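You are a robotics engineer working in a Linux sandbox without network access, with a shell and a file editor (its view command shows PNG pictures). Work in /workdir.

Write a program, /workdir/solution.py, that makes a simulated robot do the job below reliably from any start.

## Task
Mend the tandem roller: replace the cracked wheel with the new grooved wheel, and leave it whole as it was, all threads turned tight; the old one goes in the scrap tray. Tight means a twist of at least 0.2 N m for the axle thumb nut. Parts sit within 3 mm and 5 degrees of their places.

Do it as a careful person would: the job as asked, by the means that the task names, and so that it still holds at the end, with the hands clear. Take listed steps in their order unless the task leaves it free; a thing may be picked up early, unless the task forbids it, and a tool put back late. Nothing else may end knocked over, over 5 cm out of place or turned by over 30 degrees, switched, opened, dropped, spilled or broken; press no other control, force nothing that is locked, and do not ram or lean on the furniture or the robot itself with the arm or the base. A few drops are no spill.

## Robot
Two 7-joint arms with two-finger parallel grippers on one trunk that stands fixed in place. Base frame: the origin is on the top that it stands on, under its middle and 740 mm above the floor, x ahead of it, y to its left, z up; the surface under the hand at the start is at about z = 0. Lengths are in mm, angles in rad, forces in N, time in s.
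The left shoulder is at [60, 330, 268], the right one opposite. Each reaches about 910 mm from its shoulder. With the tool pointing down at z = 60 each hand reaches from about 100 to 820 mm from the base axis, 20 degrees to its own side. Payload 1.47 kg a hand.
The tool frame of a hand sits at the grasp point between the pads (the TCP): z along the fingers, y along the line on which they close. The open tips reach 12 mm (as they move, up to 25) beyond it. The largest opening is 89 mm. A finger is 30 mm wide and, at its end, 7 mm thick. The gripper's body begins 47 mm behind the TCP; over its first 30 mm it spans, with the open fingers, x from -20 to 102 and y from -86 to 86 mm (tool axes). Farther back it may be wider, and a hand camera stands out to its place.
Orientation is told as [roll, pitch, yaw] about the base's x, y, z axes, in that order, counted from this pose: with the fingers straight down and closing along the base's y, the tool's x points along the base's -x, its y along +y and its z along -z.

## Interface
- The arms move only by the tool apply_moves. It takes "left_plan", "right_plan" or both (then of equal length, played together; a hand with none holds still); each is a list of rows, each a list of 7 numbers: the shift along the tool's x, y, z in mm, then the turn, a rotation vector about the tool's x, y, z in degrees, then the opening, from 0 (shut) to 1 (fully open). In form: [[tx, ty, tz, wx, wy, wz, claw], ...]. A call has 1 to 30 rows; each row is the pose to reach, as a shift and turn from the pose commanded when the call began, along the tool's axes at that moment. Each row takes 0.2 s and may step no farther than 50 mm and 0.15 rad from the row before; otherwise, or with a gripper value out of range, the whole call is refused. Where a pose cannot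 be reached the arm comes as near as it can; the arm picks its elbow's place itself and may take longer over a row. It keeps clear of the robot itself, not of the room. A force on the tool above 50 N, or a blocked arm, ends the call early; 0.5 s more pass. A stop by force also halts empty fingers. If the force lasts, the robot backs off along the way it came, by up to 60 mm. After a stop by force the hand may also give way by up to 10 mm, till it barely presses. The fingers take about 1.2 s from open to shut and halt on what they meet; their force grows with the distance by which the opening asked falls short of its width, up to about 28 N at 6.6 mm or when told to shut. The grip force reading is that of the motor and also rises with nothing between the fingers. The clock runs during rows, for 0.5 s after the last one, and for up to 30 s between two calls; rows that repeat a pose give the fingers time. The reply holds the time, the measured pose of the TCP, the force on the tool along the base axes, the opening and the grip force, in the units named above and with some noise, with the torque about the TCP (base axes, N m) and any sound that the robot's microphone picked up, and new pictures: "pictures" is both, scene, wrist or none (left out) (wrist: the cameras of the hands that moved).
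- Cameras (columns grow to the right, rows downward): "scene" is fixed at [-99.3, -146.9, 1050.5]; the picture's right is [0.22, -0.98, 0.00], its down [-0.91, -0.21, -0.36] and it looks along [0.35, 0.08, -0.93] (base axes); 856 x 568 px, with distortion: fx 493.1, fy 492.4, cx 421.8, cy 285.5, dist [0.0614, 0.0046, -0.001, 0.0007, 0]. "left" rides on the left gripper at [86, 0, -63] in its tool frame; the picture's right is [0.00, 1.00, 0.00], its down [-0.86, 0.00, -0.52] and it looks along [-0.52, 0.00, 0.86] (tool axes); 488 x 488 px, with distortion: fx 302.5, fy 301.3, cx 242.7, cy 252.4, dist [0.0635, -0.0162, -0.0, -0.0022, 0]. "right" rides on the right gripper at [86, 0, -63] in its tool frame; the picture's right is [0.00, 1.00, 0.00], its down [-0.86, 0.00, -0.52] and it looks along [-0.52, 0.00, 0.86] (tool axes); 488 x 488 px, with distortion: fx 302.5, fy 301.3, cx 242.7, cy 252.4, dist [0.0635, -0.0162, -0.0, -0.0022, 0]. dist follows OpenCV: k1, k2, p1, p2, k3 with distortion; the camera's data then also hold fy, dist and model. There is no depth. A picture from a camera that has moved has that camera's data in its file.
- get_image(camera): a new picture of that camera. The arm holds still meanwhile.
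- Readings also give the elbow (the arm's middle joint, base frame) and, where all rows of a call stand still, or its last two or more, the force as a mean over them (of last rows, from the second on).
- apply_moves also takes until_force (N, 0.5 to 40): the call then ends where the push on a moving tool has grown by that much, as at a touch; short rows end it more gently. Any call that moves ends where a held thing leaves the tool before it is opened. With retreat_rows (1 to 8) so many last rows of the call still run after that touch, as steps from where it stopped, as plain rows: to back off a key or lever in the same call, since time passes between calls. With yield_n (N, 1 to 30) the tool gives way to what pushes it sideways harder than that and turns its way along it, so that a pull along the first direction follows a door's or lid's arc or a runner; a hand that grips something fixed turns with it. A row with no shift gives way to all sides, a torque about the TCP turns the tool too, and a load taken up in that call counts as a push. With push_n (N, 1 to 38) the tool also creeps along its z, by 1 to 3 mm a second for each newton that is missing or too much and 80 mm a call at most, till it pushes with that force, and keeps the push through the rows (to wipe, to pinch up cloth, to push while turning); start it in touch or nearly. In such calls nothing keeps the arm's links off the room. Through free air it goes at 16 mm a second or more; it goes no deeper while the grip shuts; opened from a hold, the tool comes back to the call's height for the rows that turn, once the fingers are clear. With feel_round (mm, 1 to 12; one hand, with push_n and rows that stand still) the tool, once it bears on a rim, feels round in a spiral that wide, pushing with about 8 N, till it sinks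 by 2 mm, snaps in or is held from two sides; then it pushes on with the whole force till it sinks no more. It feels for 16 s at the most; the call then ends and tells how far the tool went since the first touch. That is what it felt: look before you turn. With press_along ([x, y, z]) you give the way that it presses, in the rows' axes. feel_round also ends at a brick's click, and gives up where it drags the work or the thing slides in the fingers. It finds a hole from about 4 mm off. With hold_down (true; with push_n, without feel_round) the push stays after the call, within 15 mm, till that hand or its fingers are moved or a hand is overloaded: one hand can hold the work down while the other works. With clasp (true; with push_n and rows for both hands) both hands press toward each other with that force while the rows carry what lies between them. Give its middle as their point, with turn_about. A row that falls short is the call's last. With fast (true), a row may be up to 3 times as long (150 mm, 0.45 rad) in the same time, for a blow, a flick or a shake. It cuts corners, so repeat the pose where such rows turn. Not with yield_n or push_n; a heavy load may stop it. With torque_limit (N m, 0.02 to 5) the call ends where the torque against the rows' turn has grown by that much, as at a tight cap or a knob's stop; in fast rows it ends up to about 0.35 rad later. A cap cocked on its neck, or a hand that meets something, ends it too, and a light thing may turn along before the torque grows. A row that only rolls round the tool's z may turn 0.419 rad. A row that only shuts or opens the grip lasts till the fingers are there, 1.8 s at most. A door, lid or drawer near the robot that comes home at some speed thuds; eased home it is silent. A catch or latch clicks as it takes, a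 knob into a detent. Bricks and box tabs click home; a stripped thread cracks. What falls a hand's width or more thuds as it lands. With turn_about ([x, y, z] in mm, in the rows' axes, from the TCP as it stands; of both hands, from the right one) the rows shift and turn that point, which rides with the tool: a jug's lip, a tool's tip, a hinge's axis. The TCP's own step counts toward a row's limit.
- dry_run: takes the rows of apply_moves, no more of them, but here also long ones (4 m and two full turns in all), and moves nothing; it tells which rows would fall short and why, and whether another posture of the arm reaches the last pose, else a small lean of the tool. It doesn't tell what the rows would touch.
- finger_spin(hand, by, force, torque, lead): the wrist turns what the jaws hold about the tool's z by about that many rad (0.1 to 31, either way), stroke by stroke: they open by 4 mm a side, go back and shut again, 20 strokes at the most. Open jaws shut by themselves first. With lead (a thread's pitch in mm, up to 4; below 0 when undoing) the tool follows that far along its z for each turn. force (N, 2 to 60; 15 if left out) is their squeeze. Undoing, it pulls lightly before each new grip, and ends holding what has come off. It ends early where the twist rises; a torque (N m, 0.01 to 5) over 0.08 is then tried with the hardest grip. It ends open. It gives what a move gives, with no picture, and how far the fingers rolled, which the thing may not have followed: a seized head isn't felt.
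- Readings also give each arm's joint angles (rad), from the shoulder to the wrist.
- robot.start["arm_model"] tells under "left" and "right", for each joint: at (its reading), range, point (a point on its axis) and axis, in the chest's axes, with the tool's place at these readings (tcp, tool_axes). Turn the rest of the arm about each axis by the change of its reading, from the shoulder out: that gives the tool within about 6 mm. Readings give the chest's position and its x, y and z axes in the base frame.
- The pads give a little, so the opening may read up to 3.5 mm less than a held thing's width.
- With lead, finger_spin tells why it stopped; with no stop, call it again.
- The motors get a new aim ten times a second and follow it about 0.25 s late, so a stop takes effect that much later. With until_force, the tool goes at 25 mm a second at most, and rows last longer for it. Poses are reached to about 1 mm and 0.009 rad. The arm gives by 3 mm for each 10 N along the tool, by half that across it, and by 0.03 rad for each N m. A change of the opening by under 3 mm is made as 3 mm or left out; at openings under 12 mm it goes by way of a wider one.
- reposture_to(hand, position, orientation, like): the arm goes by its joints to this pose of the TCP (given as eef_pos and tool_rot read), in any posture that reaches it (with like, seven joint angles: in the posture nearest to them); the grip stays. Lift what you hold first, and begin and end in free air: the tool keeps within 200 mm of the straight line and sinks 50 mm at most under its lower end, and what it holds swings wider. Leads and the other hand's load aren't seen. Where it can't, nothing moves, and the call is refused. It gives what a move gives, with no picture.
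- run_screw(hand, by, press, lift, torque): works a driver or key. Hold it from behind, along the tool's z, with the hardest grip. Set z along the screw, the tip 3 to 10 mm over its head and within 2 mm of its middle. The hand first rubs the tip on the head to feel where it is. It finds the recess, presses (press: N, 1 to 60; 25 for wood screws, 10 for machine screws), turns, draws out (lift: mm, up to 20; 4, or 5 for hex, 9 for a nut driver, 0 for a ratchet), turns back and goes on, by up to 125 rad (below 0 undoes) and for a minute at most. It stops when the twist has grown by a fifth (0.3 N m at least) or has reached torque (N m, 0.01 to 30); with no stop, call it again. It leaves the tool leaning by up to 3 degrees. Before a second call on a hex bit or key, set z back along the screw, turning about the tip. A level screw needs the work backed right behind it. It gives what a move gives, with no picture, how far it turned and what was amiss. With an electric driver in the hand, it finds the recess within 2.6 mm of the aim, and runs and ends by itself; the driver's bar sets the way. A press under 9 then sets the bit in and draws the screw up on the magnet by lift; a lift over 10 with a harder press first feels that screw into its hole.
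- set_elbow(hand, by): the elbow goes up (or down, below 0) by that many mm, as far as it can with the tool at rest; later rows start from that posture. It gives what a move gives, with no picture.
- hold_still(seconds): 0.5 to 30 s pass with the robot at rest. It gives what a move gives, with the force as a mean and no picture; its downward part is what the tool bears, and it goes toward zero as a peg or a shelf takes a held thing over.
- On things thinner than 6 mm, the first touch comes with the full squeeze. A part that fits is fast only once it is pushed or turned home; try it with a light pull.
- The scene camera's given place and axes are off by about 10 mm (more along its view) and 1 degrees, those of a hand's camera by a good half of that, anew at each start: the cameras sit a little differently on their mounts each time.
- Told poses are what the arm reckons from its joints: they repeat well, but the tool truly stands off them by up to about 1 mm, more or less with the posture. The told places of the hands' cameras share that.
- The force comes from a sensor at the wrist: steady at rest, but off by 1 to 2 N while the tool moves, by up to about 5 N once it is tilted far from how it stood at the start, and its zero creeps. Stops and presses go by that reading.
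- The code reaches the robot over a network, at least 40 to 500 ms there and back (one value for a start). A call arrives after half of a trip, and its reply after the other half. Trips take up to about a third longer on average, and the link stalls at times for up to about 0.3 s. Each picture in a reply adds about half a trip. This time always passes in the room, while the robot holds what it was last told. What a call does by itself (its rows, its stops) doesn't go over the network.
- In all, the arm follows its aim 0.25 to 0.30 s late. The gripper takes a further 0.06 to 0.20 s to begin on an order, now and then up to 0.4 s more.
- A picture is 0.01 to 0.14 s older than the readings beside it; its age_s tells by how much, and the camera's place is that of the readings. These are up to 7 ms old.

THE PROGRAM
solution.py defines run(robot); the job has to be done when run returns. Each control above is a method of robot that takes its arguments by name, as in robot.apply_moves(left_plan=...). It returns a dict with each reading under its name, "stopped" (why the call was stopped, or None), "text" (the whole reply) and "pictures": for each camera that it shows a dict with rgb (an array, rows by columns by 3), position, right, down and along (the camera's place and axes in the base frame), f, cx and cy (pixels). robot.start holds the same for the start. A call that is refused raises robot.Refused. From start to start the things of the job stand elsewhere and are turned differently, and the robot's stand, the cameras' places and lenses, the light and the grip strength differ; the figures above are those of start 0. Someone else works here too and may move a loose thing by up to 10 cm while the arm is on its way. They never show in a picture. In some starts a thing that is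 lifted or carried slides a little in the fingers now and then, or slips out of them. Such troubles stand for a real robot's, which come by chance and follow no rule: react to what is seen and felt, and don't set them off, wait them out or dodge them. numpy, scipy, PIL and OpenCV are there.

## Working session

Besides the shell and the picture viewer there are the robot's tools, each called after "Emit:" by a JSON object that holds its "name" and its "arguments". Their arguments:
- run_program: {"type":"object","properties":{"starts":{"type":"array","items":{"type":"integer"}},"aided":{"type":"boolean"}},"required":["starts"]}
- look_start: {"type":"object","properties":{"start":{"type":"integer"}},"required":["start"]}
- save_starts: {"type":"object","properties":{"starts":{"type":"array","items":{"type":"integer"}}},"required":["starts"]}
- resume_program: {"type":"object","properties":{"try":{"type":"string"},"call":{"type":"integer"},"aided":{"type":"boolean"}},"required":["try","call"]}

Start 0 reads:
clock: 0.0
left_eef_pos: [426.3, 478.4, 244.0]
left_tool_rot: [0.0, 0.0, 0.0]
left_force: [0.0, -0.1, 0.0]
left_ft_torque: [0.01, -0.01, 0.0]
left_width: 88.9
left_grasp_force: 0.0
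left_joint angles: [-0.853, -0.284, 0.429, 2.262, 0.129, 1.145, 2.648]
left_elbow: [52.0, 288.1, 562.9]
right_eef_pos: [434.1, -330.1, 244.2]
right_tool_rot: [0.0, 0.0, 0.0]
right_force: [0.0, 0.0, 0.1]
right_ft_torque: [0.0, 0.01, 0.01]
right_width: 88.9
right_grasp_force: 0.1
right_joint angles: [1.36, -0.852, -1.047, 2.274, -0.719, 1.431, -2.512]
right_elbow: [62.1, -537.9, 480.9]
chest position: [-0.0, 0.1, 267.8]
chest axes: [[1.0, 0.0, 0.0], [0.0, 1.0, 0.0], [0.0, 0.0, 1.0]]
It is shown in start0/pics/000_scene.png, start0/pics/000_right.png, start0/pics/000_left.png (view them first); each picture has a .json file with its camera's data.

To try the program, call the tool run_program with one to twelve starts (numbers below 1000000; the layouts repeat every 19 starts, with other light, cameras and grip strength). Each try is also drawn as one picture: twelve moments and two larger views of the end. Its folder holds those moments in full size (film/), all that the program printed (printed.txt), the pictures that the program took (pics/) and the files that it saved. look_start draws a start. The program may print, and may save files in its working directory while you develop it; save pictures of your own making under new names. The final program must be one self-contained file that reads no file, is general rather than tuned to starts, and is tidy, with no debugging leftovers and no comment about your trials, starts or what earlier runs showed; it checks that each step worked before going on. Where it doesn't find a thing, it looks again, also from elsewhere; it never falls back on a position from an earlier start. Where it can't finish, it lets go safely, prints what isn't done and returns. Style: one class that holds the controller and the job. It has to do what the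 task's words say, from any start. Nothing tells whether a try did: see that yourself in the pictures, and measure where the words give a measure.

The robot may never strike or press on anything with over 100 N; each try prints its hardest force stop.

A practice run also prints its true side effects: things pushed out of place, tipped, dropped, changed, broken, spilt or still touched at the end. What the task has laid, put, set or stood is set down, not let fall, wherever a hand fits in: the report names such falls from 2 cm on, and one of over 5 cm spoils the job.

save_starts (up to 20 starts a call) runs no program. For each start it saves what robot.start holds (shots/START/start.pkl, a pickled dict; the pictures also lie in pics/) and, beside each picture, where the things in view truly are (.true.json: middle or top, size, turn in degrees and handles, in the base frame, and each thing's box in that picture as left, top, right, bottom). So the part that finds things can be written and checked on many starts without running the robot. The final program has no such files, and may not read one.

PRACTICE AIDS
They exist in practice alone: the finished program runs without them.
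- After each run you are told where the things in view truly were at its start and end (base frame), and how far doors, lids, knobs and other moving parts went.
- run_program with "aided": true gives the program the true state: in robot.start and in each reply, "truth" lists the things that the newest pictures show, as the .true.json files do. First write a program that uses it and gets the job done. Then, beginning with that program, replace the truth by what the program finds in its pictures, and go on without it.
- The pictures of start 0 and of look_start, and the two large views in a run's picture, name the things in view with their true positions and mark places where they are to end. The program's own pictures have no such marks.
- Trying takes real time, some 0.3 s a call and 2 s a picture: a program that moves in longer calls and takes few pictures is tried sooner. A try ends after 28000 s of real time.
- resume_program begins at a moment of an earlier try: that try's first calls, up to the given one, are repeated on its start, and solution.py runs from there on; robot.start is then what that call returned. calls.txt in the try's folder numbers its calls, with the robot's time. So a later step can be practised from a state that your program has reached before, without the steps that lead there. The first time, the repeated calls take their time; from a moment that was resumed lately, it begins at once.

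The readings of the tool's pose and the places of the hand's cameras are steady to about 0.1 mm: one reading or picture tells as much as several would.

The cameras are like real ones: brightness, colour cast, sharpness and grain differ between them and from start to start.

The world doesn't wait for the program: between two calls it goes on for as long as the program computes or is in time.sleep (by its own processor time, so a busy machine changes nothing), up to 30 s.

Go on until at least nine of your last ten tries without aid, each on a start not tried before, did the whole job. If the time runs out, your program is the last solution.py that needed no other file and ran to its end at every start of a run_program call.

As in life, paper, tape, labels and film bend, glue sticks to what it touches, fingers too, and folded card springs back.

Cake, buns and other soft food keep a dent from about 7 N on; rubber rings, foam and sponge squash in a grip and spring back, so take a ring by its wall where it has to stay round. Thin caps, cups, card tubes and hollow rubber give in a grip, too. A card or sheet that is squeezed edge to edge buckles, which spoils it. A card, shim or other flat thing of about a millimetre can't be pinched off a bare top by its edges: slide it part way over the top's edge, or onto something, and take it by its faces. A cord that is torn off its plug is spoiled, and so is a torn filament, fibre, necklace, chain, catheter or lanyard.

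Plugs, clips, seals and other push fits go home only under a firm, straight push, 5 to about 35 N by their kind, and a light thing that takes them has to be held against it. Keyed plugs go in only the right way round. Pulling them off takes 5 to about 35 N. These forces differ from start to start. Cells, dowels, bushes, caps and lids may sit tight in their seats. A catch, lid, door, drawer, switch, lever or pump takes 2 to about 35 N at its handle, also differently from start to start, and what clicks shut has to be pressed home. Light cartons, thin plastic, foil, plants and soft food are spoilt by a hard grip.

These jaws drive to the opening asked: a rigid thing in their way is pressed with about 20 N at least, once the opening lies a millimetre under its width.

```bash
cd /workdir; ls -laR . | head -50; cat start0/pics/*.json; nproc; free -g; python3 -c "import cv2, numpy, scipy; print(cv2.__version__, numpy.__version__, scipy.__version__)"
```

```text
.:
total 16
drwxr-xr-x  4 agent agent 4096 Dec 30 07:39 .
drwxr-xr-x 22 root  root  4096 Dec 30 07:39 ..
drwxr-xr-x  2 agent agent 4096 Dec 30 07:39 pics
drwxr-xr-x  3 agent agent 4096 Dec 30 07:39 start0

./pics:
total 8
drwxr-xr-x 2 agent agent 4096 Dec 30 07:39 .
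drwxr-xr-x 4 agent agent 4096 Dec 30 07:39 ..

./start0:
total 12
drwxr-xr-x 3 agent agent 4096 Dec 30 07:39 .
drwxr-xr-x 4 agent agent 4096 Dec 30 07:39 ..
drwxr-xr-x 2 agent agent 4096 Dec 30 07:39 pics

./start0/pics:
total 1080
drwxr-xr-x 2 agent agent   4096 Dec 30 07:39 .
drwxr-xr-x 3 agent agent   4096 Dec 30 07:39 ..
-rw-r--r-- 1 agent agent    268 Jan  1  1970 000_left.json
-rw-r--r-- 1 agent agent 238718 Jan  1  1970 000_left.png
-rw-r--r-- 1 agent agent    268 Jan  1  1970 000_right.json
-rw-r--r-- 1 agent agent 279713 Jan  1  1970 000_right.png
-rw-r--r-- 1 agent agent    274 Jan  1  1970 000_scene.json
-rw-r--r-- 1 agent agent 561134 Jan  1  1970 000_scene.png
{"position": [340.2, 479.2, 306.9], "right": [-0.0012, 1.0, 0.0009], "down": [0.8555, 0.0006, 0.5178], "along": [0.5178, 0.0014, -0.8555], "f": 302.5, "cx": 242.7, "cy": 252.4, "fy": 301.3, "dist": [0.0635, -0.0162, -0.0, -0.0022, 0], "model": "radial", "age_s": 0.02}{"position": [347.8, -330.3, 307.4], "right": [0.0001, 1.0, 0.0006], "down": [0.8554, -0.0003, 0.518], "along": [0.518, 0.0005, -0.8554], "f": 302.5, "cx": 242.7, "cy": 252.4, "fy": 301.3, "dist": [0.0635, -0.0162, -0.0, -0.0022, 0], "model": "radial", "age_s": 0.036}{"position": [-99.3, -146.9, 1050.5], "right": [0.2204, -0.9754, 0.0], "down": [-0.9118, -0.2061, -0.3551], "along": [0.3464, 0.0783, -0.9348], "f": 493.1, "cx": 421.8, "cy": 285.5, "fy": 492.4, "dist": [0.0614, 0.0046, -0.001, 0.0007, 0], "model": "radial", "age_s": 0.103}2
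               total        used        free      shared  buff/cache   available
Mem:               3           0           3           0           0           3
Swap:              0           0           0
4.12.0 2.3.5 1.16.1
```

View /workdir/start0/pics/000_scene.png

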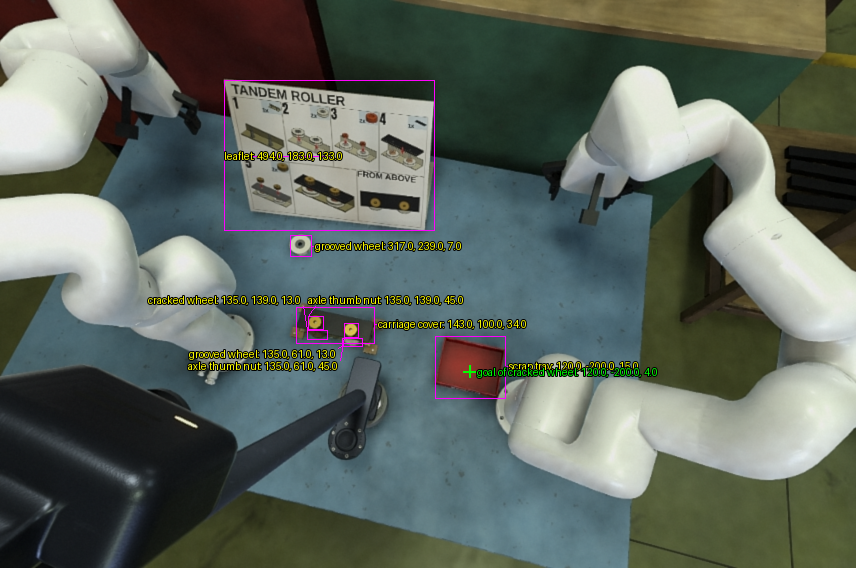

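View /workdir/start0/pics/000_right.png

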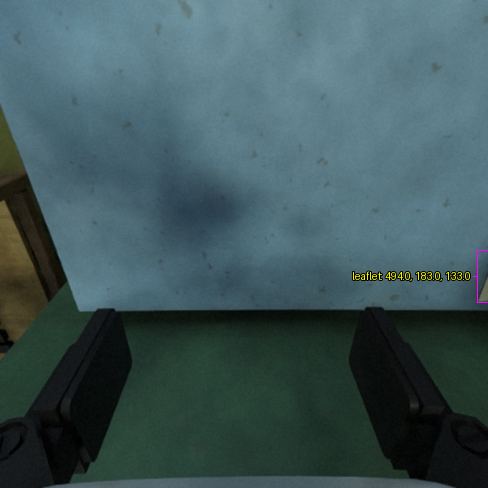

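View /workdir/start0/pics/000_left.png

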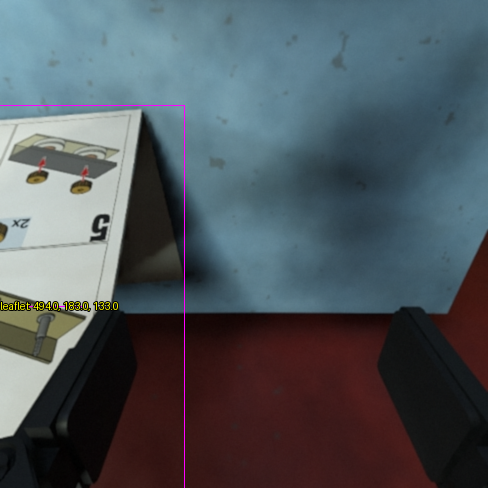

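Emit:
{"name": "save_starts", "arguments": {"starts": [0,1,2,3,4,5,6,7,8,9,10,11,12,13,14,15,16,17,18]}}

```text
shots/0: start.pkl, pics/000_scene.true.json, pics/000_right.true.json, pics/000_left.true.json
shots/1: start.pkl, pics/000_scene.true.json, pics/000_right.true.json, pics/000_left.true.json
shots/2: start.pkl, pics/000_scene.true.json, pics/000_right.true.json, pics/000_left.true.json
shots/3: start.pkl, pics/000_scene.true.json, pics/000_right.true.json, pics/000_left.true.json
shots/4: start.pkl, pics/000_scene.true.json, pics/000_right.true.json, pics/000_left.true.json
shots/5: start.pkl, pics/000_scene.true.json, pics/000_right.true.json, pics/000_left.true.json
shots/6: start.pkl, pics/000_scene.true.json, pics/000_right.true.json, pics/000_left.true.json
shots/7: start.pkl, pics/000_scene.true.json, pics/000_right.true.json, pics/000_left.true.json
shots/8: start.pkl, pics/000_scene.true.json, pics/000_right.true.json, pics/000_left.true.json
shots/9: start.pkl, pics/000_scene.true.json, pics/000_right.true.json, pics/000_left.true.json
shots/10: start.pkl, pics/000_scene.true.json, pics/000_right.true.json, pics/000_left.true.json
shots/11: start.pkl, pics/000_scene.true.json, pics/000_right.true.json, pics/000_left.true.json
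shots/12: start.pkl, pics/000_scene.true.json, pics/000_right.true.json, pics/000_left.true.json
shots/13: start.pkl, pics/000_scene.true.json, pics/000_right.true.json, pics/000_left.true.json
shots/14: start.pkl, pics/000_scene.true.json, pics/000_right.true.json, pics/000_left.true.json
shots/15: start.pkl, pics/000_scene.true.json, pics/000_right.true.json, pics/000_left.true.json
shots/16: start.pkl, pics/000_scene.true.json, pics/000_right.true.json, pics/000_left.true.json
shots/17: start.pkl, pics/000_scene.true.json, pics/000_right.true.json, pics/000_left.true.json
shots/18: start.pkl, pics/000_scene.true.json, pics/000_right.true.json, pics/000_left.true.json
```

```bash
cd /workdir; ls shots/0/pics; cat shots/0/pics/000_scene.true.json; echo; python3 -c "
import pickle
d=pickle.load(open('shots/0/start.pkl','rb'))
for k,v in d.items():
    if k=='pictures':
        for c,p in v.items(): print(c,{a:(b if a!='rgb' else b.shape) for a,b in p.items()})
    else: print(k,repr(v))
"
```

```text
000_left.json
000_left.png
000_left.true.json
000_right.json
000_right.png
000_right.true.json
000_scene.json
000_scene.png
000_scene.true.json
{"time_s": 0.0, "things": [{"name": "grooved wheel", "centre": [317.0, 239.0, 7.0], "size": [48.0, 48.0, 14.0], "yaw": 117.0, "tilt": 0, "foot_top_z": [0.0, 14.0], "box": [290, 235, 311, 256]}, {"name": "grooved wheel", "centre": [135.0, 61.0, 13.0], "size": [48.0, 48.0, 14.0], "yaw": -90.0, "tilt": 0, "foot_top_z": [6.0, 20.0], "box": [342, 338, 362, 346]}, {"name": "carriage cover", "centre": [143.0, 100.0, 34.0], "size": [160.0, 46.0, 8.0], "yaw": -90.0, "tilt": 0, "foot_top_z": [29.0, 38.0], "box": [296, 307, 374, 343]}, {"name": "axle thumb nut", "centre": [135.0, 139.0, 45.0], "size": [27.0, 27.0, 16.0], "yaw": -90.0, "tilt":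 0, "foot_top_z": [37.0, 53.0], "box": [308, 316, 323, 329]}, {"name": "axle thumb nut", "centre": [135.0, 61.0, 45.0], "size": [27.0, 27.0, 16.0], "yaw": -90.0, "tilt": 0, "foot_top_z": [37.0, 53.0], "box": [344, 323, 358, 337]}, {"name": "cracked wheel", "centre": [135.0, 139.0, 13.0], "size": [48.0, 48.0, 14.0], "yaw": -90.0, "tilt": 0, "foot_top_z": [6.0, 20.0], "box": [307, 330, 327, 339]}, {"name": "scrap tray", "top": [120.0, -200.0, 4.0], "size": [120.0, 90.0], "yaw": -90.0}, {"name": "leaflet", "centre": [494.0, 183.0, 133.0], "size": [420.0, 193.0, 265.0], "yaw": -85.0, "tilt": 0, "foot_top_z": [0.0, 265.0], "box": [224, 80, 434, 230]}, {"name": "scrap tray", "centre": [120.0, -200.0, 15.0], "size": [130.0, 100.0, 30.0], "yaw": -90.0, "tilt": 0, "foot_top_z": [0.0, 30.0], "box": [435, 336, 505, 398]}]}
stopped None
text 'clock: 0.0\nleft_eef_pos: [426.3, 478.4, 244.0]\nleft_tool_rot: [0.0, 0.0, 0.0]\nleft_force: [0.0, -0.1, 0.0]\nleft_ft_torque: [0.01, -0.01, 0.0]\nleft_width: 88.9\nleft_grasp_force: 0.0\nleft_joint angles: [-0.853, -0.284, 0.429, 2.262, 0.129, 1.145, 2.648]\nleft_elbow: [52.0, 288.1, 562.9]\nright_eef_pos: [434.1, -330.1, 244.2]\nright_tool_rot: [0.0, 0.0, 0.0]\nright_force: [0.0, 0.0, 0.1]\nright_ft_torque: [0.0, 0.01, 0.01]\nright_width: 88.9\nright_grasp_force: 0.1\nright_joint angles: [1.36, -0.852, -1.047, 2.274, -0.719, 1.431, -2.512]\nright_elbow: [62.1, -537.9, 480.9]\nchest position: [-0.0, 0.1, 267.8]\nchest axes: [[1.0, 0.0, 0.0], [0.0, 1.0, 0.0], [0.0, 0.0, 1.0]]'
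clock 0.0
left_eef_pos [426.3, 478.4, 244.0]
left_tool_rot [0.0, 0.0, 0.0]
left_force [0.0, -0.1, 0.0]
left_ft_torque [0.01, -0.01, 0.0]
left_width 88.9
left_grasp_force 0.0
left_joint angles [-0.853, -0.284, 0.429, 2.262, 0.129, 1.145, 2.648]
left_elbow [52.0, 288.1, 562.9]
right_eef_pos [434.1, -330.1, 244.2]
right_tool_rot [0.0, 0.0, 0.0]
right_force [0.0, 0.0, 0.1]
right_ft_torque [0.0, 0.01, 0.01]
right_width 88.9
right_grasp_force 0.1
right_joint angles [1.36, -0.852, -1.047, 2.274, -0.719, 1.431, -2.512]
right_elbow [62.1, -537.9, 480.9]
chest position [-0.0, 0.1, 267.8]
chest axes [[1.0, 0.0, 0.0], [0.0, 1.0, 0.0], [0.0, 0.0, 1.0]]
scene {'position': array([ -99.3, -146.9, 1050.5]), 'right': array([ 0.2204, -0.9754,  0.    ]), 'down': array([-0.9118, -0.2061, -0.3551]), 'along': array([ 0.3464,  0.0783, -0.9348]), 'f': 493.1, 'cx': 421.8, 'cy': 285.5, 'fy': 492.4, 'dist': array([ 0.0614,  0.0046, -0.001 ,  0.0007,  0.    ]), 'model': 'radial', 'age_s': 0.103, 'rgb': (568, 856, 3)}
right {'position': array([ 347.8, -330.3,  307.4]), 'right': array([1.e-04, 1.e+00, 6.e-04]), 'down': array([ 8.554e-01, -3.000e-04,  5.180e-01]), 'along': array([ 5.180e-01,  5.000e-04, -8.554e-01]), 'f': 302.5, 'cx': 242.7, 'cy': 252.4, 'fy': 301.3, 'dist': array([ 0.0635, -0.0162, -0.    , -0.0022,  0.    ]), 'model': 'radial', 'age_s': 0.036, 'rgb': (488, 488, 3)}
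left {'position': array([340.2, 479.2, 306.9]), 'right': array([-1.2e-03,  1.0e+00,  9.0e-04]), 'down': array([8.555e-01, 6.000e-04, 5.178e-01]), 'along': array([ 0.5178,  0.0014, -0.8555]), 'f': 302.5, 'cx': 242.7, 'cy': 252.4, 'fy': 301.3, 'dist': array([ 0.0635, -0.0162, -0.    , -0.0022,  0.    ]), 'model': 'radial', 'age_s': 0.02, 'rgb': (488, 488, 3)}
arm_model {'left': {'at': [-0.85416, -0.28519, 0.42883, 2.26142, 0.12881, 1.14441, 2.64784], 'range': [[-3.05433, 3.05433], [-2.02458, 2.05949], [-3.05433, 3.05433], [-0.05236, 3.15905], [-3.05433, 3.05433], [-1.65806, 3.10669], [-3.05433, 3.05433]], 'point': [[60.0, 330.0, 0.0], [60.0, 330.0, 0.0], [5.9, 267.8, 281.2], [52.4, 288.0, 294.6], [359.6, 442.3, 222.8], [359.6, 442.3, 222.8], [426.4, 478.3, 125.8]], 'axis': [[0.0, 0.0, -1.0], [-0.7541, 0.6568, 0.0], [0.1848, 0.2122, -0.9596], [-0.4237, 0.8982, 0.117], [-0.8013, -0.4319, 0.414], [-0.4744, 0.8803, 0.0001], [0.0005, 0.0001, 1.0]], 'slides': [False, False, False, False, False, False, False], 'tcp': [426.4, 478.3, -24.0], 'tool_axes': [[-1.0, -0.0005, 0.0005], [-0.0005, 1.0, -0.0001], [-0.0005, -0.0001, -1.0]]}, 'right': {'at': [1.35944, -0.85207, -1.0465, 2.27469, -0.71838, 1.43152, -2.51101], 'range': [[-3.05433, 3.05433], [-2.02458, 2.05949], [-3.05433, 3.05433], [-0.05236, 3.15905], [-3.05433, 3.05433], [-1.65806, 3.10669], [-3.05433, 3.05433]], 'point': [[60.0, -330.0, 0.0], [60.0, -330.0, 0.0], [13.7, -545.6, 193.0], [61.8, -538.2, 212.7], [372.5, -374.8, 223.0], [372.5, -374.8, 223.0], [433.9, -330.1, 125.9]], 'axis': [[0.0, 0.0, 1.0], [-0.9777, 0.2099, 0.0], [-0.158, -0.7359, 0.6584], [-0.3698, 0.6624, 0.6516], [0.8002, 0.5834, -0.1389], [-0.5892, 0.808, -0.0003], [0.0001, -0.0003, -1.0]], 'slides': [False, False, False, False, False, False, False], 'tcp':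 [433.9, -330.1, -23.9], 'tool_axes': [[-1.0, 0.0007, -0.0001], [0.0007, 1.0, -0.0003], [0.0001, -0.0003, -1.0]]}}
```

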